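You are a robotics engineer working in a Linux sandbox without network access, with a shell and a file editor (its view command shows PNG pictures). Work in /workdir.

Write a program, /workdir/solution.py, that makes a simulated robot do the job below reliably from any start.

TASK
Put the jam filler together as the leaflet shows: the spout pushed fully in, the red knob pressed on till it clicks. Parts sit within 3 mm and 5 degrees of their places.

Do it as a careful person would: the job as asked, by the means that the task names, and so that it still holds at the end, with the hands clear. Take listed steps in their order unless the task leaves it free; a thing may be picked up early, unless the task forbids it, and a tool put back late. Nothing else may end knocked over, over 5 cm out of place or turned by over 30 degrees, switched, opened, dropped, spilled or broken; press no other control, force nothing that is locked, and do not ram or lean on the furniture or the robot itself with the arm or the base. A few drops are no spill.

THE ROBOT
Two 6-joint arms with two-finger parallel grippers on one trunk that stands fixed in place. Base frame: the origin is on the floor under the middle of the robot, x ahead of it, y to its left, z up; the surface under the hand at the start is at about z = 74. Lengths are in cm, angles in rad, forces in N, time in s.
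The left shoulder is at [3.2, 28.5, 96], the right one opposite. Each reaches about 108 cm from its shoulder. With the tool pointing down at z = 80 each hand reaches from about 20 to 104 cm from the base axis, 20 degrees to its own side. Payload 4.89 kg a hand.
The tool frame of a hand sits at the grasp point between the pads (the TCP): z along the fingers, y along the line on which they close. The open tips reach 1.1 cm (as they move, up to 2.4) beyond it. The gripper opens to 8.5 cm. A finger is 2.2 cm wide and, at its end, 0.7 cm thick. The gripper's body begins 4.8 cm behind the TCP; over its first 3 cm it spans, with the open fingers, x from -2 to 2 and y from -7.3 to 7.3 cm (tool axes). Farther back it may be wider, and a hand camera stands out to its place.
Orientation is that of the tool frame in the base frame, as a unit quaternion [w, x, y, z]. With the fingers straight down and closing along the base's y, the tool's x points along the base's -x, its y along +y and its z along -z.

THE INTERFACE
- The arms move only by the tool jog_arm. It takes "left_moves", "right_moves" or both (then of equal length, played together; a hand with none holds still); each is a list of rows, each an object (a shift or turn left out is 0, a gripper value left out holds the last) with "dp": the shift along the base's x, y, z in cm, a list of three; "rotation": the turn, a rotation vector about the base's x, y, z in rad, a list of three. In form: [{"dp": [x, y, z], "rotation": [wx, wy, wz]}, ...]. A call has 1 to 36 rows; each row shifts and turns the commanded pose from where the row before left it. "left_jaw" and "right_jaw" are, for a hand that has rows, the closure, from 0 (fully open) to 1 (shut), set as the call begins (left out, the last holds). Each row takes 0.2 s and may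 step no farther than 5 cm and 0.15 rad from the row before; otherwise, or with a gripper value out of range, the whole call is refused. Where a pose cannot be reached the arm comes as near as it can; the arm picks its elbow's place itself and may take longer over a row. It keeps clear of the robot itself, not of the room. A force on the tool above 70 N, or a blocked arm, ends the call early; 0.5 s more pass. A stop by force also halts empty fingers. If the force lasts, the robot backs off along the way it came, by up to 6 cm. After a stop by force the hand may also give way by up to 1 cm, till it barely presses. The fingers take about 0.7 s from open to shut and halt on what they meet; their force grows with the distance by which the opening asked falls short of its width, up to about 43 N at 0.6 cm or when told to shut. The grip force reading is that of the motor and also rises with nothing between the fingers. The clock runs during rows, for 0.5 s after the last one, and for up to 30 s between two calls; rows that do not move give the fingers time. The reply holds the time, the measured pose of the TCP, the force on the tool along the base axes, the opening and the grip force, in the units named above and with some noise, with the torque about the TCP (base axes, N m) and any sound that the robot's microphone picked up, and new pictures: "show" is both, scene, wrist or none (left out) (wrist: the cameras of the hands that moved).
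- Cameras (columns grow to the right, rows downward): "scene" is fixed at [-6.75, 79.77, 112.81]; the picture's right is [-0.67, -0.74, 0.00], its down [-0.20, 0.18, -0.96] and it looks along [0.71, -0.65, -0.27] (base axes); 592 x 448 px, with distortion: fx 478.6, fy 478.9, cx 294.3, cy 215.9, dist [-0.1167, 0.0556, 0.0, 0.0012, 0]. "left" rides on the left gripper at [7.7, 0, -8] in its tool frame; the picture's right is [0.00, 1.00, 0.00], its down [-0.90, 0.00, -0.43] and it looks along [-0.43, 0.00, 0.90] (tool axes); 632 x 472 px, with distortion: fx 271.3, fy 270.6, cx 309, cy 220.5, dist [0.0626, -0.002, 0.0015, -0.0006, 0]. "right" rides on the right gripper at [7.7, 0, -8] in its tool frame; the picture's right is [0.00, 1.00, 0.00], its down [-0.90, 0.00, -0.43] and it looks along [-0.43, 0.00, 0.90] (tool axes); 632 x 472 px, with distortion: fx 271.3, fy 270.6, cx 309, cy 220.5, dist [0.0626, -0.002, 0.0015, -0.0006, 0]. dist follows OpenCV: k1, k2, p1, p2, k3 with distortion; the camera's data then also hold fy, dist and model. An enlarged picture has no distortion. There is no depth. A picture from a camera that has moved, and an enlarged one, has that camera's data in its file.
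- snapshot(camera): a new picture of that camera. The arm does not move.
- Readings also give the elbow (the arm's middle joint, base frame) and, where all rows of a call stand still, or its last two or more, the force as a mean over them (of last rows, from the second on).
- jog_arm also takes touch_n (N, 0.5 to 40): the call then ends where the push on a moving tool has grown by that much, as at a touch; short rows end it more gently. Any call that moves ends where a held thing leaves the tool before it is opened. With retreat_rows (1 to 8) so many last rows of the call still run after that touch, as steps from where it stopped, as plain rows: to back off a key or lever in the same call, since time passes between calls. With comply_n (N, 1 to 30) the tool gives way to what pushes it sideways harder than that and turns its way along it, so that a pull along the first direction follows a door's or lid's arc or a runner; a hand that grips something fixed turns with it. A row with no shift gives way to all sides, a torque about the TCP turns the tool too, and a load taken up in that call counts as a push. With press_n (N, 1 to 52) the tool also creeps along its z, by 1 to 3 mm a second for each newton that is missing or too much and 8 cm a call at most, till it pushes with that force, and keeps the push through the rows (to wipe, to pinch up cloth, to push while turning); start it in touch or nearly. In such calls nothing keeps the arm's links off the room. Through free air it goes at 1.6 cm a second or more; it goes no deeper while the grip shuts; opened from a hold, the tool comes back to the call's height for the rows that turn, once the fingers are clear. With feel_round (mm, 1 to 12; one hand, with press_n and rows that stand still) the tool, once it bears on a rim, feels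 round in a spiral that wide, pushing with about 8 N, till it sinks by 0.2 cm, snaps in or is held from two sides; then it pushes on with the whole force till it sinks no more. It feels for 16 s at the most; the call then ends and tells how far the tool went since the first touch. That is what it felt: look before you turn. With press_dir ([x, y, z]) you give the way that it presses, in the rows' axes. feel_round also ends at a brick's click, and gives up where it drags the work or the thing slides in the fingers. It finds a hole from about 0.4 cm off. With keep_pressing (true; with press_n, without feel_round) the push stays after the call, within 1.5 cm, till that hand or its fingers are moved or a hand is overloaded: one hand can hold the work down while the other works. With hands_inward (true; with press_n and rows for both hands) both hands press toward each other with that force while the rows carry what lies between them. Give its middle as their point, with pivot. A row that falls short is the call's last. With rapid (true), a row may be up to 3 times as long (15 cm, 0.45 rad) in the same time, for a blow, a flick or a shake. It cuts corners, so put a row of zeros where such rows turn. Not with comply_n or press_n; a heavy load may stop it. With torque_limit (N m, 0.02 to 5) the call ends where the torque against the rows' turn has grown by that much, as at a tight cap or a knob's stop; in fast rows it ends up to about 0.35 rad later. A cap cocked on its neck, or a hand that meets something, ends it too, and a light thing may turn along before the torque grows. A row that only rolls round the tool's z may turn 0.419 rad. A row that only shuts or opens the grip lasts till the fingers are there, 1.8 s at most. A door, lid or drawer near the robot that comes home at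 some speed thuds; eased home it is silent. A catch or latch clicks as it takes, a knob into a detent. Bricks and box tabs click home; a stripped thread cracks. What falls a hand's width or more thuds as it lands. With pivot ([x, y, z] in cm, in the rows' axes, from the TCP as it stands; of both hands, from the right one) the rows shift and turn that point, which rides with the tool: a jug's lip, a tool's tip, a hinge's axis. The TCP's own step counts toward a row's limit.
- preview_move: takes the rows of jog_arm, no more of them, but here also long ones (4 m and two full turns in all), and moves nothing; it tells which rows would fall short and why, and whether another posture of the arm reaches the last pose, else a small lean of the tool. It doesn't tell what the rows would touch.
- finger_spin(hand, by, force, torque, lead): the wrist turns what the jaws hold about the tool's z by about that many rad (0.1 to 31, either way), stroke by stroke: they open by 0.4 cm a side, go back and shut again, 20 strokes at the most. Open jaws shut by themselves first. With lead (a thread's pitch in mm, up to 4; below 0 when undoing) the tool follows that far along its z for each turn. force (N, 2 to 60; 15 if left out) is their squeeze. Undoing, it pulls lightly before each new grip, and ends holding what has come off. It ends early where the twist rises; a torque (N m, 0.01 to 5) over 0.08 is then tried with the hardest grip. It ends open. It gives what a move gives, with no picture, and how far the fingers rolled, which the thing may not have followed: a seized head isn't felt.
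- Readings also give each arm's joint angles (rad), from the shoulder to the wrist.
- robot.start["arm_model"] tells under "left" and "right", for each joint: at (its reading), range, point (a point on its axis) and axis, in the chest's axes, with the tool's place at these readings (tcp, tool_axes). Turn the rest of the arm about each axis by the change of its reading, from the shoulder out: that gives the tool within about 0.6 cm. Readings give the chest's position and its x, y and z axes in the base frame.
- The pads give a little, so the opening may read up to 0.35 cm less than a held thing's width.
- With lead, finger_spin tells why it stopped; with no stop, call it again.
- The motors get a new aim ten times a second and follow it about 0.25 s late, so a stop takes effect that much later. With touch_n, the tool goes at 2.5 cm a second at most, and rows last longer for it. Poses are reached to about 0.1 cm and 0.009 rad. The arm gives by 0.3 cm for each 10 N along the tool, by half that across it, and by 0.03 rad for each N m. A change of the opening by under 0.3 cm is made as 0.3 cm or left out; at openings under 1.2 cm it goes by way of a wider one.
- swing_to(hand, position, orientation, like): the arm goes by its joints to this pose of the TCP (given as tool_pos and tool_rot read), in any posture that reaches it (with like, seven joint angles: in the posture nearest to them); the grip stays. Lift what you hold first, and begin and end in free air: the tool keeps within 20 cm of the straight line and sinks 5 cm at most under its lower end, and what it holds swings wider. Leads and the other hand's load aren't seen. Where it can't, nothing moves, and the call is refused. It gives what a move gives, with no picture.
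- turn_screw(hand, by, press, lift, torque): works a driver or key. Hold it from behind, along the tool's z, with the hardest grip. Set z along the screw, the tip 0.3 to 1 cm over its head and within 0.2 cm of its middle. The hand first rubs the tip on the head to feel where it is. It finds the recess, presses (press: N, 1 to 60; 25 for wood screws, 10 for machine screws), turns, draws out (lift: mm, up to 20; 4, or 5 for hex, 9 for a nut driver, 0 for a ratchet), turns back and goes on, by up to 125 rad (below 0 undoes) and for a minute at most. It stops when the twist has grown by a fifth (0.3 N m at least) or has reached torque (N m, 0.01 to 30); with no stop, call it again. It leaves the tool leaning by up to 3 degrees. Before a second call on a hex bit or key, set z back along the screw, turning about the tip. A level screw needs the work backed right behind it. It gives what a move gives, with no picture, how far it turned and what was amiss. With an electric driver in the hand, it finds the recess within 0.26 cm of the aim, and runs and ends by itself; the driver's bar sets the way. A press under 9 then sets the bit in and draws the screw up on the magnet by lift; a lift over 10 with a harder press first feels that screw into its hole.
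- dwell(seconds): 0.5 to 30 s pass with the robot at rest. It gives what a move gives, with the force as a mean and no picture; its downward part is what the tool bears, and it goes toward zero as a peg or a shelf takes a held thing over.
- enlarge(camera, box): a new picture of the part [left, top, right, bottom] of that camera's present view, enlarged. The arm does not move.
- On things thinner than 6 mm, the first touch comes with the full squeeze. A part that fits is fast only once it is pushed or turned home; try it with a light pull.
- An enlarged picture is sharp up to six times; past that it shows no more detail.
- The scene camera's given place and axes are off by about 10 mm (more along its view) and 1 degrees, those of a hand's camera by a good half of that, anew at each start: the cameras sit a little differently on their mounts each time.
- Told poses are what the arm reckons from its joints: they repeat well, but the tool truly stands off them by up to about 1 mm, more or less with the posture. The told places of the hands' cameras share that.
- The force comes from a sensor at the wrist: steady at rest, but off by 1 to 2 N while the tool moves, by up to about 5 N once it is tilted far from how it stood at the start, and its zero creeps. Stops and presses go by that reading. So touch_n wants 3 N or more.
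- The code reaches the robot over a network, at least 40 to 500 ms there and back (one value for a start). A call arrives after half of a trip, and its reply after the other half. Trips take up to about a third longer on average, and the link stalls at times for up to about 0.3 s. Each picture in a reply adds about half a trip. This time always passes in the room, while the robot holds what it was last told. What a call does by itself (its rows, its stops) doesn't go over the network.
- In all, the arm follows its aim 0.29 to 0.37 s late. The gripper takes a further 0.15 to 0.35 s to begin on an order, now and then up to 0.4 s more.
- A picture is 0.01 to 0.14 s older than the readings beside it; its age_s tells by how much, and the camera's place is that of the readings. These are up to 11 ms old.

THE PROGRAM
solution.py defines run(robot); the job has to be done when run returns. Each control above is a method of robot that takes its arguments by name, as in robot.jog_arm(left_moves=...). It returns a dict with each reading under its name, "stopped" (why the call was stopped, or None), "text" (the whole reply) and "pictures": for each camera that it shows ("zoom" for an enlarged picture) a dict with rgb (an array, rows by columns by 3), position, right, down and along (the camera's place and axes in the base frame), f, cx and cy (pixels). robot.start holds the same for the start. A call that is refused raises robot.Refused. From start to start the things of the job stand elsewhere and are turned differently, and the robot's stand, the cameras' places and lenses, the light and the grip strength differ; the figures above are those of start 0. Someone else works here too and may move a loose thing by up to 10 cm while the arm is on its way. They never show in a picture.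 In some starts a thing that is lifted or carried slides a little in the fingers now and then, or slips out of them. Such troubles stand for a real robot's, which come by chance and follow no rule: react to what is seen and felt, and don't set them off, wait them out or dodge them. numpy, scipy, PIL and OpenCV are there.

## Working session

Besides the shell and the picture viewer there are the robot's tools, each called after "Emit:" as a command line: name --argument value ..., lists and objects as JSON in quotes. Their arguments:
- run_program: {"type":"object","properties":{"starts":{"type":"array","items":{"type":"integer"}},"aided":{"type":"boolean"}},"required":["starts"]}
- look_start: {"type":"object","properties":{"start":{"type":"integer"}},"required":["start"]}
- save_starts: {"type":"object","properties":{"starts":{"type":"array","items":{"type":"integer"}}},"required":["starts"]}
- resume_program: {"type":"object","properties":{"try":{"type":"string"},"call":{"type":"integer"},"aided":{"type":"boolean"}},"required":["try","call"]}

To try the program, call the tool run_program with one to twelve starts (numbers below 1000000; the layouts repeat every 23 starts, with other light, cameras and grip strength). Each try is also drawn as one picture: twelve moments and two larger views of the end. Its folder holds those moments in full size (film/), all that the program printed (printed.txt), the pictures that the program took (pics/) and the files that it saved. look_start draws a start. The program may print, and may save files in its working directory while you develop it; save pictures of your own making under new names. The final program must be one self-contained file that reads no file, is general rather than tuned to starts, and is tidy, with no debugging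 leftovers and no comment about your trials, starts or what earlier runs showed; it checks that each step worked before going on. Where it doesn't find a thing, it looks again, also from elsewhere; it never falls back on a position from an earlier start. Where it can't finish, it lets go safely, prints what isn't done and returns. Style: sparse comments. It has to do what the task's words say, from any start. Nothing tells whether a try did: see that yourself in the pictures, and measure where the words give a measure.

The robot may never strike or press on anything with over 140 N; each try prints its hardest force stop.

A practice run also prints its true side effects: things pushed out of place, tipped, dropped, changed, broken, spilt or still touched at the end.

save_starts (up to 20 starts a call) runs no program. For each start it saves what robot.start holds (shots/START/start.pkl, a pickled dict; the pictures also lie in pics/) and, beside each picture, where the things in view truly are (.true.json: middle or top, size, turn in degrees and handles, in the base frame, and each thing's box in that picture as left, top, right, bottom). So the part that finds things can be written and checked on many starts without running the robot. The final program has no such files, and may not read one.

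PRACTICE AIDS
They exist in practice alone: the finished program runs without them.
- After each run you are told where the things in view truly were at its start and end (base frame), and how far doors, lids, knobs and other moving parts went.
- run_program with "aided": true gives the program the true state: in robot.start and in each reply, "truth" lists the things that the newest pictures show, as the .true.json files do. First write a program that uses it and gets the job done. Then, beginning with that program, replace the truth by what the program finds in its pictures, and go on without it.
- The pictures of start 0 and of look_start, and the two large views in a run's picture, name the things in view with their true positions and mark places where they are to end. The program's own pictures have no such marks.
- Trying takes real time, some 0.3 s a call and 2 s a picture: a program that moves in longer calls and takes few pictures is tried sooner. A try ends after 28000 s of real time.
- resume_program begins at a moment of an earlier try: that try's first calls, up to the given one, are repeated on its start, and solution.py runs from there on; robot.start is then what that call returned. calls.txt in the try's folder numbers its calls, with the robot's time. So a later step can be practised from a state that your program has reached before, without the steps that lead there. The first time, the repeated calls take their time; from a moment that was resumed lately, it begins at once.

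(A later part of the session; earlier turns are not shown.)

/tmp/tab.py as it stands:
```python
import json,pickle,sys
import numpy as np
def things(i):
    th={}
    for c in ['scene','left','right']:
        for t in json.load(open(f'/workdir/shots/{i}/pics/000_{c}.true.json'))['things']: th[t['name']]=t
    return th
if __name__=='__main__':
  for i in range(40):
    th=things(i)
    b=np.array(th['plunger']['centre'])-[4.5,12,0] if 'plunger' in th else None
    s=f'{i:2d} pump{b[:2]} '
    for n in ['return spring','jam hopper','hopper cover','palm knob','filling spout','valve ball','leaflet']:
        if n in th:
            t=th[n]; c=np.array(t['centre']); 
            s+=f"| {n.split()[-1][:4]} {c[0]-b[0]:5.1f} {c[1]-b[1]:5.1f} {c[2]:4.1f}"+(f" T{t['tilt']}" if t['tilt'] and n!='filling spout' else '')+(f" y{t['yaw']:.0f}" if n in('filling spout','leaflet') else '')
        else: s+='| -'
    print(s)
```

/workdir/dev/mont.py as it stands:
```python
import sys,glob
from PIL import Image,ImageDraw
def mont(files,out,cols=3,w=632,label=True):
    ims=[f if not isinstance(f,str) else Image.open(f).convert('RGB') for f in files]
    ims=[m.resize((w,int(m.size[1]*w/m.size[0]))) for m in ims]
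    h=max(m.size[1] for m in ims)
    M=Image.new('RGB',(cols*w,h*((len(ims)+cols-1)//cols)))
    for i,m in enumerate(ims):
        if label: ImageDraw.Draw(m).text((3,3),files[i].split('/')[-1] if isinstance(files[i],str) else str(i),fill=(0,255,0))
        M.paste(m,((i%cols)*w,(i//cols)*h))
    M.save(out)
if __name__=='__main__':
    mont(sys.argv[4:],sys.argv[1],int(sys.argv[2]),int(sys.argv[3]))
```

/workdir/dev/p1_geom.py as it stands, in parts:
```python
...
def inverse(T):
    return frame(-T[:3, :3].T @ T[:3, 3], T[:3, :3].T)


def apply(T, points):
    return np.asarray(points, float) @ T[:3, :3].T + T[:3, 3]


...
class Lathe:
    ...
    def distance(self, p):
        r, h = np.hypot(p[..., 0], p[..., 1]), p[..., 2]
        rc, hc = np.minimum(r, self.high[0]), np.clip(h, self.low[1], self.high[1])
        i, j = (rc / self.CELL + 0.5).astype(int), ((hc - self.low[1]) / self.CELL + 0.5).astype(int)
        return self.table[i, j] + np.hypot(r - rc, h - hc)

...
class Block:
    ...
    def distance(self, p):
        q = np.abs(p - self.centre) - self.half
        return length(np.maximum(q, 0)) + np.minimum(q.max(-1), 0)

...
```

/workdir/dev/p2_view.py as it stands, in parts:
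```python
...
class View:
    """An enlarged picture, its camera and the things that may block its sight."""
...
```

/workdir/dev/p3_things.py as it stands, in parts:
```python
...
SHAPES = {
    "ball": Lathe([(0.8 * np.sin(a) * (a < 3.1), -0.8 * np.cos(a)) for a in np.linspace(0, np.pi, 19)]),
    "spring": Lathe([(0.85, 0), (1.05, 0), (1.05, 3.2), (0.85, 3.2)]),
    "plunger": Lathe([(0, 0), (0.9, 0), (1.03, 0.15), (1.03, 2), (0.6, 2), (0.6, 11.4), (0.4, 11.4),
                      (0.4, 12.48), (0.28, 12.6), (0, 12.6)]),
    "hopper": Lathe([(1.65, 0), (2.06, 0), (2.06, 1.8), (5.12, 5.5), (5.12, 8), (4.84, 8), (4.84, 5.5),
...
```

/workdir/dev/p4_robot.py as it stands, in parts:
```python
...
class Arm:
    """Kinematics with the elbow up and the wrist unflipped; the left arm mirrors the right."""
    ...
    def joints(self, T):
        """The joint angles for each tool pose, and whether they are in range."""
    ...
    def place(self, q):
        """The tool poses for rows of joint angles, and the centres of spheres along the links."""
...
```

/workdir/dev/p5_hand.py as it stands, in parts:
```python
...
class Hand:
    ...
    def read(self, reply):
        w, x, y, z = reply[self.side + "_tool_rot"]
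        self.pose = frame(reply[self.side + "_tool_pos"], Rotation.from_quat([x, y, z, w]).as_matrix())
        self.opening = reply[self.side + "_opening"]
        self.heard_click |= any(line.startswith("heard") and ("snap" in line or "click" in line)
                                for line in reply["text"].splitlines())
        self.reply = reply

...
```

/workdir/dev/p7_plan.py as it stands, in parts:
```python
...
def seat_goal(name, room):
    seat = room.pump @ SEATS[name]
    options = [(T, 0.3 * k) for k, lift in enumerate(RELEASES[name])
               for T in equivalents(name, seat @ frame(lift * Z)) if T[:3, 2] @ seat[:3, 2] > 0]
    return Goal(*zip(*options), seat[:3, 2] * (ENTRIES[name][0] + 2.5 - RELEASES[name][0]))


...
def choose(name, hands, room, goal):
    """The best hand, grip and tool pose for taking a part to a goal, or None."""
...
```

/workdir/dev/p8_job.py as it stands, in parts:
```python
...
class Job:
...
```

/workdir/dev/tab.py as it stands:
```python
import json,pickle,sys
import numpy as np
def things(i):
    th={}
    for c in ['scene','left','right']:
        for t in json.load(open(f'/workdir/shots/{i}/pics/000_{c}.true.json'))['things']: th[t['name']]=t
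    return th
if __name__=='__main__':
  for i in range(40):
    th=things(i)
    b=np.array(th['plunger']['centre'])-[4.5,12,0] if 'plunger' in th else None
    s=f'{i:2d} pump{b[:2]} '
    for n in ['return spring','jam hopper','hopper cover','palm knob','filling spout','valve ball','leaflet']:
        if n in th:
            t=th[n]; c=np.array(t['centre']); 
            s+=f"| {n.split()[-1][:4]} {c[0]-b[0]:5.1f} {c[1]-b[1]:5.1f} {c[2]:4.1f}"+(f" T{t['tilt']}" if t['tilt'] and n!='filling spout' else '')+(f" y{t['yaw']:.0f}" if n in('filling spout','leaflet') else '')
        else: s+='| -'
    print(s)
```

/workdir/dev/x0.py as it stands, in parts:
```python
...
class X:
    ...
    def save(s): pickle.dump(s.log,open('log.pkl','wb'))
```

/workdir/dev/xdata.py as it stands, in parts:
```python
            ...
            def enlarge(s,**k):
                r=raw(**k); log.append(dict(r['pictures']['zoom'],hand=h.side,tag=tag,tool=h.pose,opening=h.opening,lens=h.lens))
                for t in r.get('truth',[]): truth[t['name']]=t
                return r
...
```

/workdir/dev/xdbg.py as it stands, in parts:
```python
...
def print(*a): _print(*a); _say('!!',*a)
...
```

Emit:
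run_program --starts '[141,154,148,150]' --aided true

```text
start 141: the program ran to its end; ended at 591 s after 229 calls; force stops 0; side effects: none; picture: runs/022_start141/film.png
truly, at the start (base frame, cm): valve ball middle [64.0, -3.0, 77.0], turned -90.0 degrees; return spring middle [87.1, 3.2, 75.0], turned 90.0 degrees; plunger middle [79.0, -4.0, 81.5], turned -90.0 degrees; jam hopper middle [83.0, -34.2, 79.2], turned 153.0 degrees; hopper cover middle [66.3, -39.1, 76.6], turned 38.0 degrees; filling spout middle [62.5, -14.9, 77.2], turned 173.0 degrees; palm knob middle [57.2, 2.9, 75.5], turned 144.0 degrees; filler pump middle [74.5, -16.0, 79.5], turned -90.0 degrees; filler board middle [71.5, -16.0, 75.7], turned -90.0 degrees; leaflet middle [75.5, 35.0, 87.3], turned -83.0 degrees
truly, at the end (base frame, cm): valve ball middle [76.0, -16.0, 78.8], turned 172.0 degrees; return spring middle [76.0, -16.0, 80.4], turned 112.0 degrees; plunger middle [76.1, -16.0, 88.3], turned -100.0 degrees; jam hopper middle [76.0, -16.0, 86.2], turned 165.0 degrees; hopper cover middle [76.1, -15.9, 90.9], turned 57.0 degrees; filling spout middle [69.0, -16.0, 79.7], turned 73.0 degrees; palm knob middle [76.1, -16.0, 95.0], turned 154.0 degrees; leaflet middle [75.5, 35.0, 87.3], turned -83.0 degrees

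start 154: the program ran to its end; ended at 829 s after 280 calls; force stops 0; side effects: none; picture: runs/022_start154/film.png
truly, at the start (base frame, cm): valve ball middle [64.0, 2.0, 77.0], turned -90.0 degrees; return spring middle [70.4, 9.8, 76.8], turned 45.0 degrees; plunger middle [79.0, 1.0, 81.5], turned -90.0 degrees; jam hopper middle [80.4, -27.8, 79.2], turned -169.0 degrees; hopper cover middle [61.9, -39.0, 76.2], turned 27.0 degrees; filling spout middle [62.5, -9.9, 77.2], turned 174.0 degrees; palm knob middle [89.1, 3.1, 75.7], turned 20.0 degrees; leaflet middle [76.4, 39.4, 87.3], turned -91.0 degrees; filler board middle [71.5, -11.0, 75.7], turned -90.0 degrees; filler pump middle [74.5, -11.0, 79.5], turned -90.0 degrees
truly, at the end (base frame, cm): valve ball middle [76.0, -11.1, 78.8], turned -110.0 degrees; return spring middle [76.0, -11.1, 80.4], turned 24.0 degrees; plunger middle [76.0, -11.0, 88.3], turned -100.0 degrees; jam hopper middle [76.1, -11.0, 86.2], turned -155.0 degrees; hopper cover middle [76.0, -11.0, 90.9], turned 57.0 degrees; filling spout middle [68.9, -11.0, 79.7], turned 69.0 degrees; palm knob middle [76.0, -11.0, 95.0], turned 115.0 degrees; leaflet middle [76.4, 39.4, 87.3], turned -91.0 degrees
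the hopper slipped out of the fingers

start 148: the program ran to its end; ended at 833 s after 317 calls; force stops 0; side effects: none; picture: runs/022_start148/film.png
truly, at the start (base frame, cm): valve ball middle [64.0, 7.0, 77.0], turned -90.0 degrees; return spring middle [63.4, -14.8, 76.8], turned -53.0 degrees; plunger middle [79.0, 6.0, 81.5], turned -90.0 degrees; jam hopper middle [77.2, -20.4, 79.2], turned 179.0 degrees; hopper cover middle [63.3, -32.9, 76.4], turned -78.0 degrees; filling spout middle [62.5, -4.9, 77.2], turned 174.0 degrees; palm knob middle [85.7, 7.0, 75.5], turned -45.0 degrees; filler pump middle [74.5, -6.0, 79.5], turned -90.0 degrees; filler board middle [71.5, -6.0, 75.7], turned -90.0 degrees; leaflet middle [68.1, 45.4, 87.3], turned -91.0 degrees
truly, at the end (base frame, cm): valve ball middle [75.9, -6.0, 78.8], turned -160.0 degrees; return spring middle [76.0, -6.0, 80.4], turned -52.0 degrees; plunger middle [76.0, -6.0, 88.3], turned -99.0 degrees; jam hopper middle [76.0, -6.0, 86.2], turned 171.0 degrees; hopper cover middle [76.0, -6.0, 90.9], turned -48.0 degrees; filling spout middle [68.9, -6.0, 79.7], turned 72.0 degrees; palm knob middle [76.0, -6.0, 95.0], turned 1.0 degrees; leaflet middle [68.1, 45.4, 87.3], turned -91.0 degrees
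the knob slipped out of the fingers
the fingers missed the knob
the fingers missed the knob
the knob slipped out of the fingers

start 150: the program ran to its end; ended at 920 s after 337 calls; force stops 0; side effects: none; picture: runs/022_start150/film.png
truly, at the start (base frame, cm): valve ball middle [69.0, -3.0, 77.0], turned -90.0 degrees; return spring middle [84.8, 9.8, 76.8], turned 114.0 degrees; plunger middle [84.0, -4.0, 81.5], turned -90.0 degrees; jam hopper middle [95.4, -33.8, 77.7], turned 102.0 degrees; hopper cover middle [66.4, -40.4, 76.4], turned 10.0 degrees; filling spout middle [67.5, -14.9, 77.2], turned 177.0 degrees; palm knob middle [79.9, 14.5, 75.7], turned -109.0 degrees; leaflet middle [78.8, 36.8, 87.3], turned -86.0 degrees; filler pump middle [79.5, -16.0, 79.5], turned -90.0 degrees; filler board middle [76.5, -16.0, 75.7], turned -90.0 degrees
truly, at the end (base frame, cm): valve ball middle [81.0, -16.0, 78.8], turned -101.0 degrees; return spring middle [81.0, -16.0, 80.4], turned 123.0 degrees; jam hopper middle [81.0, -16.1, 86.2], turned 176.0 degrees; hopper cover middle [81.1, -16.0, 90.9], turned 28.0 degrees; filling spout middle [73.9, -16.0, 79.7], turned 71.0 degrees; palm knob middle [81.1, -16.0, 95.0], turned 155.0 degrees
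the spring slipped out of the fingers
no way to bring the spring in
no way to set the spring down
no way to set the spring down
no way to set the spring down
the knob won't come into line
no clear way for the right arm
no clear way for the right arm
```

```bash
cd /workdir; python3 -W ignore dev/lg.py runs/022_start141 runs/022_start154 runs/022_start148 runs/022_start150
```

```text
== 022_start141
[38 65s] stock ball,plunger,spout,cover,knob,hopper,spring
[59 143s] aligned ball [0.6,-0.02] dhold [0.06,0.01,-0.13] 0.0 err[-0.03,0.0,-0.01] tilt 0/0 close
[70 175s] plan spring:right w2.1 th70 sp2 p1.4 z[0.4,0.0,-0.9]
[78 210s] picked 0.14 moved [0.07,-0.16,-0.0] open 2.03 26.3
[81 217s] aligned spring [0.2,0.08] dhold [-0.02,0.01,0.04] 0.7 err[0.04,-0.06,-0.1] tilt 1/179 far
[84 225s] aligned spring [0.24,0.04] dhold [0.15,-0.0,0.18] 1.4 err[-0.09,0.06,0.03] tilt 2/179 close
[86 236s]    jog right F [-2.2,3.6,0.8] open 2.03 row 10 (right hand): touch []
[87 250s]    jog right F [-1.3,2.7,1.5] open 2.03 row 3 (right hand): it sank and bears again,or is held from two sides []
[110 300s] aligned plunger [0.7,0.14] dhold [0.08,-0.01,-0.07] 1.2 err[-0.07,0.06,-0.04] tilt 1/0 close
[134 352s] aligned hopper [0.71,0.35] dhold [-0.01,0.0,0.12] 0.3 err[0.03,-0.01,-0.07] tilt 0/0 close
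[229 590s] end
== 022_start154
[38 75s] stock ball,plunger,spout,cover,knob,hopper,spring
[129 343s]    jog left F [-0.4,-0.6,-2.0] open 0.0 row 5 (left hand): the held thing left the tool []
[129 343s]   last fit [0.57]
[129 343s] !! the hopper slipped out of the fingers
[132 346s] seated hopper False [0.08,0.03] [0.44,-0.03,-0.03] 2.7 err[-4.48,13.39,6.93] tilt 3/0
[137 364s] inspect hopper False [0.11,0.11] skew -0.02 [5.8,-14.8,3.9] [-0.11,0.22,0.97] err[0.93,-1.41,-0.14] tilt 14/0 alt 0.08
[142 387s] inspect hopper False [0.08,0.13] skew 0.14 [18.9,35.2,2.4] [0.56,0.74,0.38] err[14.01,48.58,-1.61] tilt 68/0 alt 0.08
[166 483s]    miss right [0.08,0.07,-0.27] [0.003,0.004,-0.006] 9 {'pace': 4.2,'still': 1}
[199 578s] plan knob:right w3.6 th150 sp2 p2.1 z[0.1,0.2,-1.0]
[212 640s] set down
[216 648s] plan knob:left w3.6 th40 sp2 p0.6 z[0.5,-0.6,-0.6]
[280 829s] end
== 022_start148
[38 64s] stock ball,plunger,spout,cover,knob,hopper,spring
[56 133s] aligned ball [0.61,0.26] dhold [0.04,0.01,-0.1] 0.0 err[0.1,-0.1,-0.01] tilt 0/1 far
[59 139s] aligned ball [0.45,0.28] dhold [0.02,-0.0,-0.02] 0.0 err[0.08,-0.01,0.05] tilt 0/1 close
[69 161s] inspect spring True [0.22,0.16] skew 0.05 [-12.6,-8.8,1.6] [-0.01,-0.01,1.0] err[0.04,-0.05,-0.07] tilt 1/0 alt 0.08
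[76 179s] picked 0.22 moved [0.06,-0.0,0.0] open 2.04 32.1
[82 187s] aligned spring [0.2,0.23] dhold [-0.13,-0.09,0.09] 1.1 err[0.32,-0.07,-0.19] tilt 1/1 close
[84 194s]    jog right F [0.8,0.6,0.9] open 2.04 row 12 (right hand): touch []
[85 206s]    jog right F [-0.1,1.5,1.2] open 2.04 row 3 (right hand): it sank and bears again,or is held from two sides []
[112 270s]    miss left [-0.06,0.02,-0.42] [-0.0,0.0,0.001] 6 {'pace': 4.2,'still': 1}
[173 433s] plan knob:right w3.6 th-10 sp2 p0.5 z[0.2,-0.0,-1.0]
[181 460s]    jog right F [0.3,0.0,1.4] open 0.0 row 4 (right hand): touch []
[181 460s]   last fit [0.56]
[181 460s] !! the knob slipped out of the fingers
[184 464s] seated knob False [0.21,0.05] [-0.67,-0.6,0.61] 13.7 err[-10.81,-13.78,20.02] tilt 14/0
[190 486s] plan knob:right w3.6 th-10 sp2 p0.9 z[0.2,-0.0,-1.0]
[199 519s]   last fit [0.59]
[199 519s] !! the fingers missed the knob
[200 522s]    miss right [-0.02,-0.14,-1.66] [-0.008,-0.008,-0.003] 12 {'pace': 4.2,'still': 1}
[203 524s] seated knob False [0.08,0.2] [-1.47,0.22,-0.15] 6.8 err[-11.82,-12.96,19.27] tilt 7/0
[209 546s] plan knob:right w3.6 th-10 sp2 p0.9 z[0.2,-0.0,-1.0]
[218 577s]   last fit [0.65]
[218 577s] !! the fingers missed the knob
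[219 581s]    miss right [-0.14,-0.22,-1.7] [-0.017,0.006,0.002] 12 {'pace': 4.2,'still': 1}
[222 582s] seated knob False [0.17,0.08] [-0.69,-0.6,0.66] 9.5 err[-11.84,-13.98,20.07] tilt 10/0
[228 607s] plan knob:right w3.6 th-10 sp2 p0.5 z[0.2,-0.0,-1.0]
[237 634s]    jog right F [0.4,0.2,-0.7] open 0.0 row 5 (right hand): the held thing left the tool []
[237 634s]   last fit [0.59]
[237 634s] !! the knob slipped out of the fingers
[240 637s] seated knob False [0.16,0.06] [-0.57,-0.78,0.57] 8.5 err[-11.02,-13.96,19.99] tilt 9/0
[252 662s] stock spout,knob
[257 697s]    miss left [-0.12,-0.32,-0.15] [0.005,0.002,0.002] 31 {'pace': 4.2,'still': 1}
[258 697s] plan knob:right w3.6 th-10 sp2 p0.5 z[0.2,-0.0,-1.0]
[267 726s]    miss right [-0.19,-0.14,-0.98] [-0.014,0.007,0.007] 14 {'pace': 3.0,'still': 1}
[270 727s] aligned knob [0.64,0.52] dhold [0.34,-0.12,0.83] 2.2 err[0.04,-0.06,-0.07] tilt 2/3 far
[317 833s] end
== 022_start150
[38 60s] stock ball,plunger,spout,cover,knob,hopper,spring
[71 168s] inspect spring False [0.06,0.36] skew 0.06 [3.8,25.9,1.4] [0.01,0.0,1.0] err[-0.06,0.01,-0.21] tilt 0/0 alt 0.08
[82 190s] stock plunger,spout,cover,knob,hopper,spring
[87 223s] inspect spring True [0.23,0.16] skew -0.03 [3.7,25.7,1.6] [-0.0,0.02,1.0] err[-0.19,-0.11,0.02] tilt 1/0 alt 0.09
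[95 249s] picked 0.17 moved [0.2,-0.05,0.01] open 1.99 29.8
[96 252s]    jog right F [-0.6,0.6,-0.7] open 0.0 row 5 (right hand): the held thing left the tool []
[96 252s]   last fit [0.09]
[96 252s] !! the spring slipped out of the fingers
[98 254s] seated spring False err[-3.16,-22.06,3.59] tilt 0/0
[110 278s] stock plunger,spout,cover,knob,hopper,spring
[123 328s] picked 0.16 moved [-0.02,0.05,-0.0] open 2.04 30.1
[126 333s] aligned spring [0.3] dhold [-1.36,-0.09,-1.88] 45.7 err[-0.22,-0.04,1.73] tilt 46/1 far
[126 333s]   last fit [0.12,0.09]
[126 333s] !! no way to bring the spring in
[127 339s]   last fit [0.12,0.09]
[127 339s] !! no way to set the spring down
[128 343s]   last fit [0.12,0.09]
[128 343s] !! no way to set the spring down
[129 346s]   last fit [0.12,0.09]
[129 346s] !! no way to set the spring down
[150 400s] aligned plunger [0.7,0.33] dhold [0.06,0.01,-0.03] 0.9 err[0.04,-0.0,0.02] tilt 1/1 far
[166 446s] inspect hopper True [0.81,0.4] skew -0.14 [14.5,-17.6,2.5] [0.87,0.1,0.48] err[0.07,0.18,-0.02] tilt 61/61 alt 0.0
[166 446s] plan hopper:right w4.12 th80 sp2 p1.5 z[0.3,0.4,-0.9]
[222 599s] inspect knob True [0.55,0.18] skew -0.02 [-1.1,30.6,0.3] [-0.21,-0.06,0.98] err[-0.11,0.0,-0.23] tilt 13/137 alt 0.36
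[222 599s] plan knob:right w3.6 th20 sp2 p0.7 z[-0.1,0.3,-1.0]
[232 623s] aligned knob [0.39] dhold [-0.17,-0.36,-0.07] 7.7 err[-0.11,-0.09,-0.06] tilt 8/138 far
[239 636s] aligned knob [0.31,0.37] dhold [-0.56,-0.02,-0.61] 26.1 err[-0.08,0.0,0.08] tilt 26/130 close
[239 636s]   last fit [0.5]
[239 636s] !! the knob won't come into line
[245 664s] set down
[249 672s] seated knob False [0.14,0.12] [-0.68,-0.81,0.76] 11.3 err[2.76,-20.37,18.8] tilt 11/137
[255 689s] plan knob:right w3.6 th-90 sp2 p1.7 z[0.5,-0.5,-0.6]
[263 725s]   last fit [0.62]
[263 725s] !! no clear way for the right arm
[264 729s]   last fit [0.62]
[264 729s] !! no clear way for the right arm
[269 756s] set down
[273 767s] seated knob False [0.13,0.16] [-0.54,-0.41,-0.01] 9.1 err[9.1,17.74,18.03] tilt 9/62
[337 919s] end
```

```bash
cd /workdir; sed -n '/^\[170 /,/^\[275 /p' runs/022_start148/dbg.txt | cut -c1-200 | grep -v watch | head -70; ls runs/022_start148 | grep -E 'knob|trouble'; sed -n '178,200p' runs/022_start148/calls.txt | cut -c1-220
```

```text
d173_inspect_knob.pkl
d190_inspect_knob.pkl
d209_inspect_knob.pkl
d228_inspect_knob.pkl
d258_inspect_knob.pkl
o173_inspect_knob.jpg
o181_trouble.jpg
o184_seated_knob.jpg
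o190_inspect_knob.jpg
o199_trouble.jpg
o203_seated_knob.jpg
o209_inspect_knob.jpg
o218_trouble.jpg
o222_seated_knob.jpg
o228_inspect_knob.jpg
o236_pick_knob.jpg
o237_trouble.jpg
o240_seated_knob.jpg
o258_inspect_knob.jpg
o266_pick_knob.jpg
o270_align_knob.jpg
o273_align_knob.jpg
o280_seated_knob.jpg
o288_seated_knob.jpg
178 452.8 s jog_arm
179 455.7 s jog_arm
180 457.9 s jog_arm
181 459.5 s jog_arm
182 463.8 s jog_arm
183 464.0 s enlarge
184 464.4 s enlarge
185 469.0 s jog_arm
186 473.9 s jog_arm
187 474.1 s enlarge
188 480.4 s jog_arm
189 485.9 s jog_arm
190 486.2 s enlarge
191 499.1 s jog_arm
192 501.0 s jog_arm
193 506.4 s jog_arm
194 506.6 s enlarge
195 508.4 s jog_arm
196 511.3 s jog_arm
197 513.4 s jog_arm
198 516.2 s jog_arm
199 518.6 s jog_arm
200 522.5 s jog_arm
```

```bash
cd /workdir; awk -F'[][ ]' '$2>=170 && $2<=275' runs/022_start148/dbg.txt | cut -c1-200 | grep -v watch | head -70; cd runs/022_start148; python3 ../../dev/mont.py /tmp/m.png 2 700 o173_inspect_knob.jpg o181_trouble.jpg o190_inspect_knob.jpg o199_trouble.jpg o236_pick_knob.jpg o266_pick_knob.jpg
```

```text
[172 433s]    miss left [-0.1, 0.1, 0.02] [-0.0, 0.0, -0.003] 24 {'pace': 4.2, 'still': 1}
[173 433s] inspect knob True [0.62, 0.6] skew 0.02 [9.8, 13.0, 0.3] [-0.03, -0.0, 1.0] err[0.12, -0.13, -0.04] tilt 2/0 alt 0.27
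[173 433s] plan knob:right w3.6 th-10 sp2 p0.5 z[0.2, -0.0, -1.0]
[179 456s]    miss right [0.1, 0.12, 1.1] [0.007, -0.011, 0.003] 1 {'pace': 0.5, 'touch_n': 5, 'still': 1}
[181 460s]    jog right F [0.3, 0.0, 1.4] open 0.0 stopped in row 4 (right hand): touch []
[181 460s]   last fit [0.56]
[181 460s] !! the knob slipped out of the fingers
[182 464s]    miss right [-0.03, -0.14, -0.06] [-0.009, 0.003, 0.006] 14 {'pace': 4.2, 'still': 1}
[184 464s] seated knob False [0.21, 0.05] [-0.67, -0.6, 0.61] 13.7 err[-10.81, -13.78, 20.02] tilt 14/0
[189 486s]    miss left [-0.06, 0.24, -0.05] [-0.002, -0.001, 0.003] 25 {'pace': 4.2, 'still': 1}
[190 486s] inspect knob True [0.63, 0.62] skew 0.01 [10.2, 13.1, 0.3] [-0.04, 0.0, 1.0] err[0.09, -0.06, -0.02] tilt 3/0 alt 0.3
[190 486s] plan knob:right w3.6 th-10 sp2 p0.9 z[0.2, -0.0, -1.0]
[191 499s]    miss left [-0.11, 0.06, -0.05] [-0.006, -0.004, 0.0] 20 {'pace': 4.2, 'still': 1}
[196 511s]    miss right [0.17, 0.09, 0.85] [0.005, -0.006, 0.004] 1 {'pace': 0.5, 'touch_n': 5, 'still': 1}
[199 519s]    miss right [0.01, -0.18, -1.68] [-0.007, 0.009, 0.001] 1 {'pace': 1.0, 'touch_n': 8}
[199 519s]   last fit [0.59]
[199 519s] !! the fingers missed the knob
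[200 522s]    miss right [-0.02, -0.14, -1.66] [-0.008, -0.008, -0.003] 12 {'pace': 4.2, 'still': 1}
[203 524s] seated knob False [0.08, 0.2] [-1.47, 0.22, -0.15] 6.8 err[-11.82, -12.96, 19.27] tilt 7/0
[208 546s]    miss left [0.12, -0.12, 0.09] [-0.002, -0.001, -0.001] 20 {'pace': 4.2, 'still': 1}
[209 546s] inspect knob True [0.66, 0.62] skew 0.0 [10.4, 13.1, 0.3] [-0.05, 0.01, 1.0] err[0.09, -0.08, -0.02] tilt 3/0 alt 0.31
[209 546s] plan knob:right w3.6 th-10 sp2 p0.9 z[0.2, -0.0, -1.0]
[215 570s]    miss right [0.09, 0.11, 0.96] [0.004, -0.011, -0.001] 1 {'pace': 0.5, 'touch_n': 5, 'still': 1}
[218 577s]    miss right [-0.11, -0.17, -1.72] [-0.006, 0.019, -0.001] 1 {'pace': 1.0, 'touch_n': 8}
[218 577s]   last fit [0.65]
[218 577s] !! the fingers missed the knob
[219 581s]    miss right [-0.14, -0.22, -1.7] [-0.017, 0.006, 0.002] 12 {'pace': 4.2, 'still': 1}
[222 582s] seated knob False [0.17, 0.08] [-0.69, -0.6, 0.66] 9.5 err[-11.84, -13.98, 20.07] tilt 10/0
[227 607s]    miss left [0.08, -0.11, -0.2] [-0.003, 0.003, 0.003] 26 {'pace': 4.2, 'still': 1}
[228 607s] inspect knob True [0.61, 0.59] skew -0.01 [11.2, 13.3, 0.3] [-0.04, -0.01, 1.0] err[0.09, -0.04, -0.02] tilt 3/0 alt 0.3
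[228 607s] plan knob:right w3.6 th-10 sp2 p0.5 z[0.2, -0.0, -1.0]
[234 628s]    miss right [0.07, 0.11, 0.69] [0.006, -0.003, -0.004] 1 {'pace': 0.5, 'touch_n': 5, 'still': 1}
[236 632s]    miss right [-0.07, -0.05, -0.67] [-0.003, 0.009, 0.001] 1 {'pace': 0.5, 'touch_n': 12}
[236 632s] picked 0.59 moved [-0.05, 0.01, 0.02] open 3.56 30.8
[237 634s]    jog right F [0.4, 0.2, -0.7] open 0.0 stopped in row 5 (right hand): the held thing left the tool []
[237 634s]   last fit [0.59]
[237 634s] !! the knob slipped out of the fingers
[240 637s] seated knob False [0.16, 0.06] [-0.57, -0.78, 0.57] 8.5 err[-11.02, -13.96, 19.99] tilt 9/0
[252 662s] stock {'spout': ([-13.5, 1.1, 1.9], 90), 'knob': ([10.5, 13.1, 0.4], 6)}
[252 662s]   likely {'spout': 0.27, 'knob': 0.62}
[257 697s]    miss left [-0.12, -0.32, -0.15] [0.005, 0.002, 0.002] 31 {'pace': 4.2, 'still': 1}
[258 697s] inspect knob True [0.59, 0.61] skew -0.0 [10.5, 13.1, 0.3] [-0.04, -0.01, 1.0] err[0.09, -0.06, -0.05] tilt 2/0 alt 0.29
[258 697s] plan knob:right w3.6 th-10 sp2 p0.5 z[0.2, -0.0, -1.0]
[259 706s]    miss left [0.0, 0.07, -0.12] [-0.002, 0.002, 0.002] 21 {'pace': 4.2, 'still': 1}
[264 718s]    miss right [0.11, 0.1, 0.9] [0.008, -0.01, 0.005] 1 {'pace': 0.5, 'touch_n': 5, 'still': 1}
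[266 722s]    miss right [-0.12, -0.09, -0.94] [-0.009, 0.01, 0.001] 1 {'pace': 0.5, 'touch_n': 12}
[266 722s] picked 0.53 moved [-0.01, 0.01, 0.04] open 3.52 32.2
[267 726s]    miss right [-0.19, -0.14, -0.98] [-0.014, 0.007, 0.007] 14 {'pace': 3.0, 'still': 1}
[270 727s] aligned knob [0.64, 0.52] dhold [0.34, -0.12, 0.83] 2.2 err[0.04, -0.06, -0.07] tilt 2/3 far
[273 731s] aligned knob [0.69, 0.46] dhold [0.02, -0.03, 0.02] 0.5 err[0.06, -0.08, -0.06] tilt 0/1 close
[274 734s]   ready off [-0.01, -0.04, 0.01]
[275 738s]    miss right [0.04, -0.0, 0.19] [0.002, -0.001, -0.0] 2 {'pace': 0.15, 'touch_n': 6, 'still': 3}
[275 738s] pushed True release 0.15 at [0.05, 0.01, 0.09] F [0.4, 0.3, 4.2]
```

View /tmp/m.png

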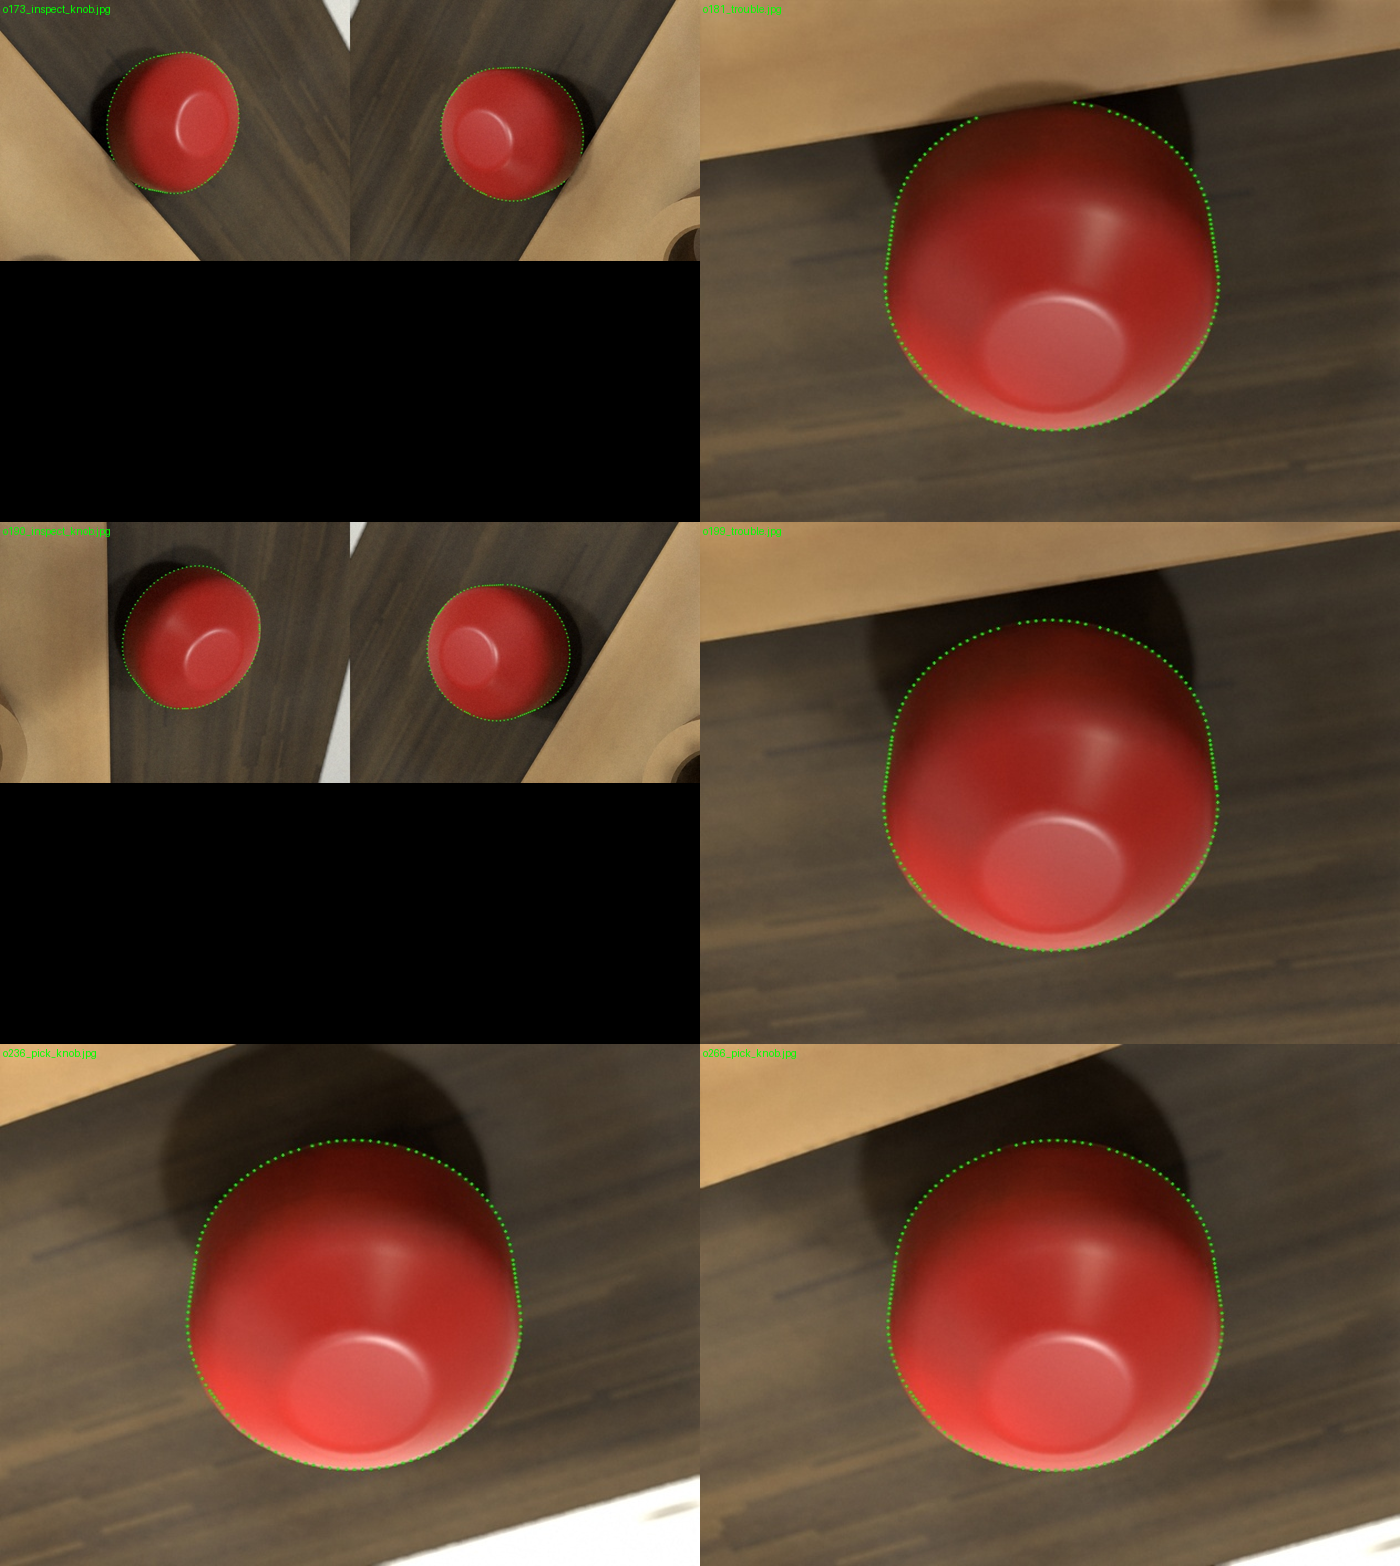

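```bash
cd /workdir; cat dev/off.py; ls runs/022_start148/film | head -20; head -c 1500 runs/022_start148/printed.txt; ls runs/022_start148 | grep -v -E '^o[0-9]|^d[0-9]'
```

```text
import sys,json,glob,pickle,os
for f in sorted(glob.glob('/workdir/dev/p[0-9]_*.py')): exec(compile(open(f).read(),f,'exec'))
from PIL import Image
sys.path.insert(0,'/workdir/dev')
from mont import mont
def loadpic(path):
    d=json.load(open(path[:-4]+'.json')); d['rgb']=np.array(Image.open(path).convert('RGB')); return d
def draw(v,items,step=.12,col=(0,255,0)):
    im=v.rgb.copy()
    for shape,T in items:
        p,uv,n=v.outline(shape,T,step)
        for a in uv: cv2.circle(im,(int(a[0]*16),int(a[1]*16)),12,col,-1,cv2.LINE_AA,4)
    return Image.fromarray(im)
from scipy.spatial import cKDTree
def joint(build,P,sig,views,hands,mounts,msig=(.6,.012),vsig=(.02,.0005),sched=(12,8,6,4,3,2,1.5,1.2,1,1),step=.15,verbose=True):
    """build(P)->(shape,T); sig: dict of prior sigmas; mounts dict hand->T (updated if msig)"""
    P=dict(P); keys=[k for k in P if sig.get(k,0)>0]; H=sorted(set(hands)); mounts=dict(mounts)
    dv=[np.eye(4) for v in views]
    nk=len(keys); n=nk+6*len(H)+6*len(views)
    S=np.r_[[sig[k] for k in keys],np.tile(np.repeat(msig,3),len(H)),np.tile(np.repeat(vsig,3),len(views))]+1e-9
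    tot=np.zeros(n)
    for sigma in sched:
        cache={}
        Js,St,Of=[],[],[]
        for i,(v,h) in enumerate(zip(views,hands)):
            v.remount(mounts[h]@dv[i])
            tag=getattr(v,'tag',None)
            if tag not in cache:
                b=(lambda p:build(p,tag)) if tag else build
                cache[tag]=b(P),[b({**P,k:P[k]+1e-3}) if not tag or k.startswith(tag+'_') else None for k in keys]
            (shape,T),pert=cache[tag]
            step=12/v.scale(apply(T,shape.centre))*.6
            p,uv,nr=v.outline(shape,T,step)
            J=np.zeros((len(p),n))
            for j,pp in enumerate(pert):
                if pp is None: continue
                s2,T2=pp
                q=apply(T2,s2.edges(apply(inverse(T2),v.eye),step)[0])
                d,ix=cKDTree(q).query(p)
                J[:,j]=np.where(d<.02,((v.project(q[ix])-uv)*nr).sum(1)/1e-3,0)
            G=-v.slopes(p,nr,v.eye); G=np.hstack([G[:,:3]@v.R,G[:,3:]@v.R])
            J[:,nk+6*H.index(h):][:,:6]=G
            Gc=-v.slopes(p,nr,p.mean(0)+0*v.eye)
            J[:,nk+6*len(H)+6*i:][:,:6]=G
            st,of=v.crossings(uv,nr,int(4*sigma+6)); Js.append(J);St.append(st);Of.append(of)
        J,st,of=np.vstack(Js)*S,np.vstack(St),np.vstack(Of); d=np.zeros(n)
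        for it in range(10):
            miss=of-(J@d)[:,None]; pull=st*np.exp(-.5*(miss/sigma)**2); pk=np.arange(len(J)),pull.argmax(1); w=pull[pk]/max(1,sigma)**2*.3
            d+=np.linalg.solve(J.T@(J*w[:,None])+np.eye(n),J.T@(w*miss[pk])-tot-d)
        tot+=d; d=d*S
        for j,k in enumerate(keys): P[k]+=d[j]
        for j,h in enumerate(H): e=d[nk+6*j:][:6]; mounts[h]=mounts[h]@frame(e[:3],rotation(e[3:]))
        for i in range(len(views)): e=d[nk+6*len(H)+6*i:][:6]; dv[i]=dv[i]@frame(e[:3],rotation(e[3:]))
    for i,(v,h) in enumerate(zip(views,hands)): v.remount(mounts[h]@dv[i])
    if verbose:
        print('score',pull[pk].mean().round(3),{k:round(float(P[k]),3) for k in keys})
        if msig[0]>0:
            for h in H: print(h,np.round(difference(mounts[h],np.eye(4)),4))
            print('view err',np.round([difference(x,np.eye(4))[:3] for x in dv],3).tolist())
    return P,mounts
np.set_printoptions(suppress=True,linewidth=160)
def undist(p):
    K=np.array([[p['f'],0,p['cx']],[0,p.get('fy',p['f']),p['cy']],[0,0,1]]); K2=K.copy(); K2[1,1]=K[0,0]
    return dict(p,rgb=cv2.undistort(np.ascontiguousarray(p['rgb']),K,np.array(p['dist']),None,K2))
def start_views(i):
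    st=pickle.load(open(f'/workdir/shots/{i}/start.pkl','rb')); vs=[]
    for s in ('left','right'):
        w,x,y,z=st[s+'_tool_rot']; T=frame(st[s+'_tool_pos'],Rotation.from_quat([x,y,z,w]).as_matrix())
        vs.append(View(undist(st['pictures'][s]),blinds=[(gripper(8.5)[0],T)]))
    return st,vs
from tab import things
NAMES={'ball':'valve ball','spring':'return spring','plunger':'plunger','hopper':'jam hopper','cover':'hopper cover','knob':'palm knob','spout':'filling spout'}
def load_survey(d):
    log,truth,O,pump,mounts=pickle.load(open(d+'/log.pkl','rb'))
    V=lambda p:View(p,mounts[p['hand']],[(gripper(8.5)[0],p['tool'])])
    room=Room(); room.board=room.pump=pump; room.surveyed=True
    return room,truth,[V(p) for p in log if p['tag']=='survey'],[V(p) for p in log if p['tag']=='start']
00_0s.png
01_24s.png
02_52s.png
03_122s.png
04_157s.png
05_206s.png
06_258s.png
07_326s.png
08_415s.png
09_558s.png
10_697s.png
11_833s.png
the knob slipped out of the fingers
the fingers missed the knob
the fingers missed the knob
the knob slipped out of the fingers
bore_ball_65.pkl
bore_spring_89.pkl
calls.txt
dbg.txt
film
film.png
pics
printed.txt
solution.py
```

View /workdir/runs/022_start148/film.png

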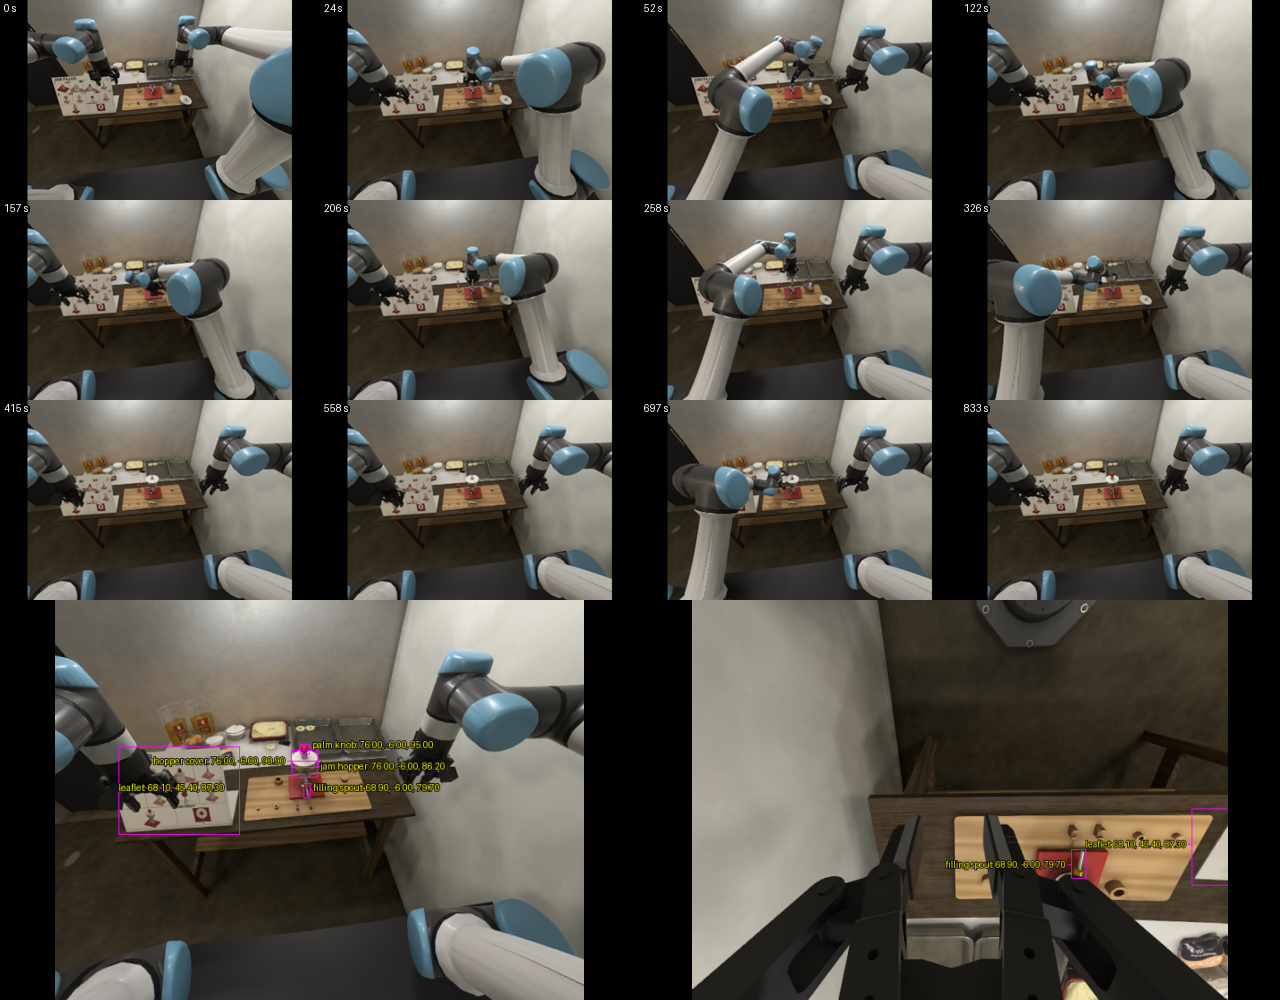

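```bash
cd /workdir; cat > dev/k1.py <<'EOF'
exec(open('/workdir/dev/off.py').read())
class FakeRobot:
    def __init__(s,i=0): s.start=pickle.load(open(f'/workdir/shots/{i}/start.pkl','rb')); s.Refused=KeyError
def load(f):
    d=pickle.load(open(f,'rb')); job=Job(FakeRobot()); r=job.room
    r.board,r.pump,r.leaflet,r.parts,r.surveyed=d['board'],d['pump'],d['leaflet'],dict(d['parts']),True
    for h,(p,o) in zip(job.hands,d['hands']): h.pose=h.aim=p; h.opening=o
    views=[]
    for png,f_,c,T in d['views']:
        views.append(View(dict(rgb=cv2.imdecode(png,1),f=f_,cx=c[0],cy=c[1],position=T[:3,3],right=T[:3,0],down=T[:3,1],along=T[:3,2])))
    return d,job,views
if __name__=='__main__':
    d,job,views=load(sys.argv[1]); r=job.room; r.parts['knob']=d['fit']
    hand,g,T=choose('knob',job.hands,r,seat_goal('knob',r))
    print(hand.side,T.round(2)); q=hand.arm.joints(T[None])[0]; print(q.round(2))
    L=hand.arm.place(q)[1][0]
    for p,rad in zip(L,Arm.RADII): print(p.round(1),rad,{n:round(float(SHAPES[n].distance(apply(inverse(P),p))-rad),1) for n,P in r.parts.items() if n in('plunger','cover','hopper')})
EOF
python3 dev/k1.py runs/022_start148/d173_inspect_knob.pkl
```

```text
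right [[-0.96  0.17  0.2  85.44]
 [ 0.17  0.98 -0.03  6.92]
 [-0.2   0.01 -0.98 77.39]
 [ 0.    0.    0.    1.  ]]
[[0.44 1.27 0.53 1.98 1.68 0.6 ]]
[ 14.9 -22.6 101. ] 6.8 {'plunger': 56.9, 'hopper': 52.8, 'cover': 53.9}
[ 22.2 -19.2 103.5] 6.8 {'plunger': 49.2, 'hopper': 45.5, 'cover': 46.4}
[ 29.6 -15.7 106. ] 6.8 {'plunger': 41.9, 'hopper': 38.6, 'cover': 39.3}
[ 37.  -12.3 108.5] 6.8 {'plunger': 35.0, 'hopper': 32.3, 'cover': 32.8}
[ 43.2 -25.7 108.5] 6.8 {'plunger': 33.7, 'hopper': 31.1, 'cover': 31.6}
[ 40.3 -19.4 108.5] 6.8 {'plunger': 33.6, 'hopper': 31.1, 'cover': 31.5}
[ 36.  -10.3 108.5] 6.8 {'plunger': 35.6, 'hopper': 32.9, 'cover': 33.4}
[ 47.7 -21.8 107.1] 5.4 {'plunger': 29.1, 'hopper': 26.8, 'cover': 27.2}
[ 51.9 -19.8 106. ] 5.4 {'plunger': 24.4, 'hopper': 22.3, 'cover': 22.6}
[ 56.1 -17.8 104.9] 5.4 {'plunger': 19.7, 'hopper': 17.9, 'cover': 18.1}
[ 60.3 -15.9 103.8] 5.4 {'plunger': 15.1, 'hopper': 13.8, 'cover': 13.7}
[ 64.5 -13.9 102.7] 5.4 {'plunger': 10.5, 'hopper': 10.0, 'cover': 9.7}
[ 68.7 -12.  101.6] 5.4 {'plunger': 6.1, 'hopper': 7.1, 'cover': 6.5}
[ 72.8 -10.  100.5] 5.4 {'plunger': 2.3, 'hopper': 5.0, 'cover': 4.7}
[77.  -8.  99.4] 5.4 {'plunger': 0.3, 'hopper': 5.5, 'cover': 2.0}
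[ 78.  -10.   99.4] 5.4 {'plunger': 1.1, 'hopper': 3.9, 'cover': 3.5}
[75.4 -4.6 99.4] 5.0 {'plunger': 0.3, 'hopper': 6.3, 'cover': 2.2}
[73.5 -0.5 99.4] 5.0 {'plunger': 2.6, 'hopper': 4.6, 'cover': 4.0}
[69.9  2.6 99.1] 5.0 {'plunger': 6.3, 'hopper': 5.6, 'cover': 5.2}
[73.5  4.3 99.7] 5.0 {'plunger': 6.6, 'hopper': 6.2, 'cover': 5.7}
[ 77.    5.9 100.4] 5.0 {'plunger': 8.1, 'hopper': 7.5, 'cover': 7.1}
```

```bash
cd /workdir; cat > /tmp/x.py <<'EOF'
def run(robot):
    from PIL import Image
    print(robot.start['text'] if 'text' in robot.start else robot.start.keys())
    r=robot.dwell(seconds=1); print(r['text'])
    p=robot.enlarge(camera='scene',box=[200,110,400,260])['pictures']['zoom']; Image.fromarray(p['rgb']).save('a.png')
    for k in range(3):
        r=robot.jog_arm(right_moves=[{'dp':[0,0,.5]},{},{},{}]); print(r['right_tool_pos'],r['right_joint angles'],r['stopped'])
    r=robot.jog_arm(right_moves=[{'dp':[0,0,-.5]},{},{},{}]); print(r['right_tool_pos'],r['right_joint angles'],r['stopped'])
    print(robot.preview_move(right_moves=[{'dp':[0,0,-.5]}]*4)['text'])
    r=robot.jog_arm(left_moves=[{'dp':[1.,0,-.6],'rotation':[-.05,-.06,0]}]*15); print(r['left_tool_pos'],r['stopped'])
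    p=robot.snapshot(camera='left')['pictures']['left']; Image.fromarray(p['rgb']).save('b.png')
EOF
cp /tmp/x.py solution.py
```

```text
(no output)
```

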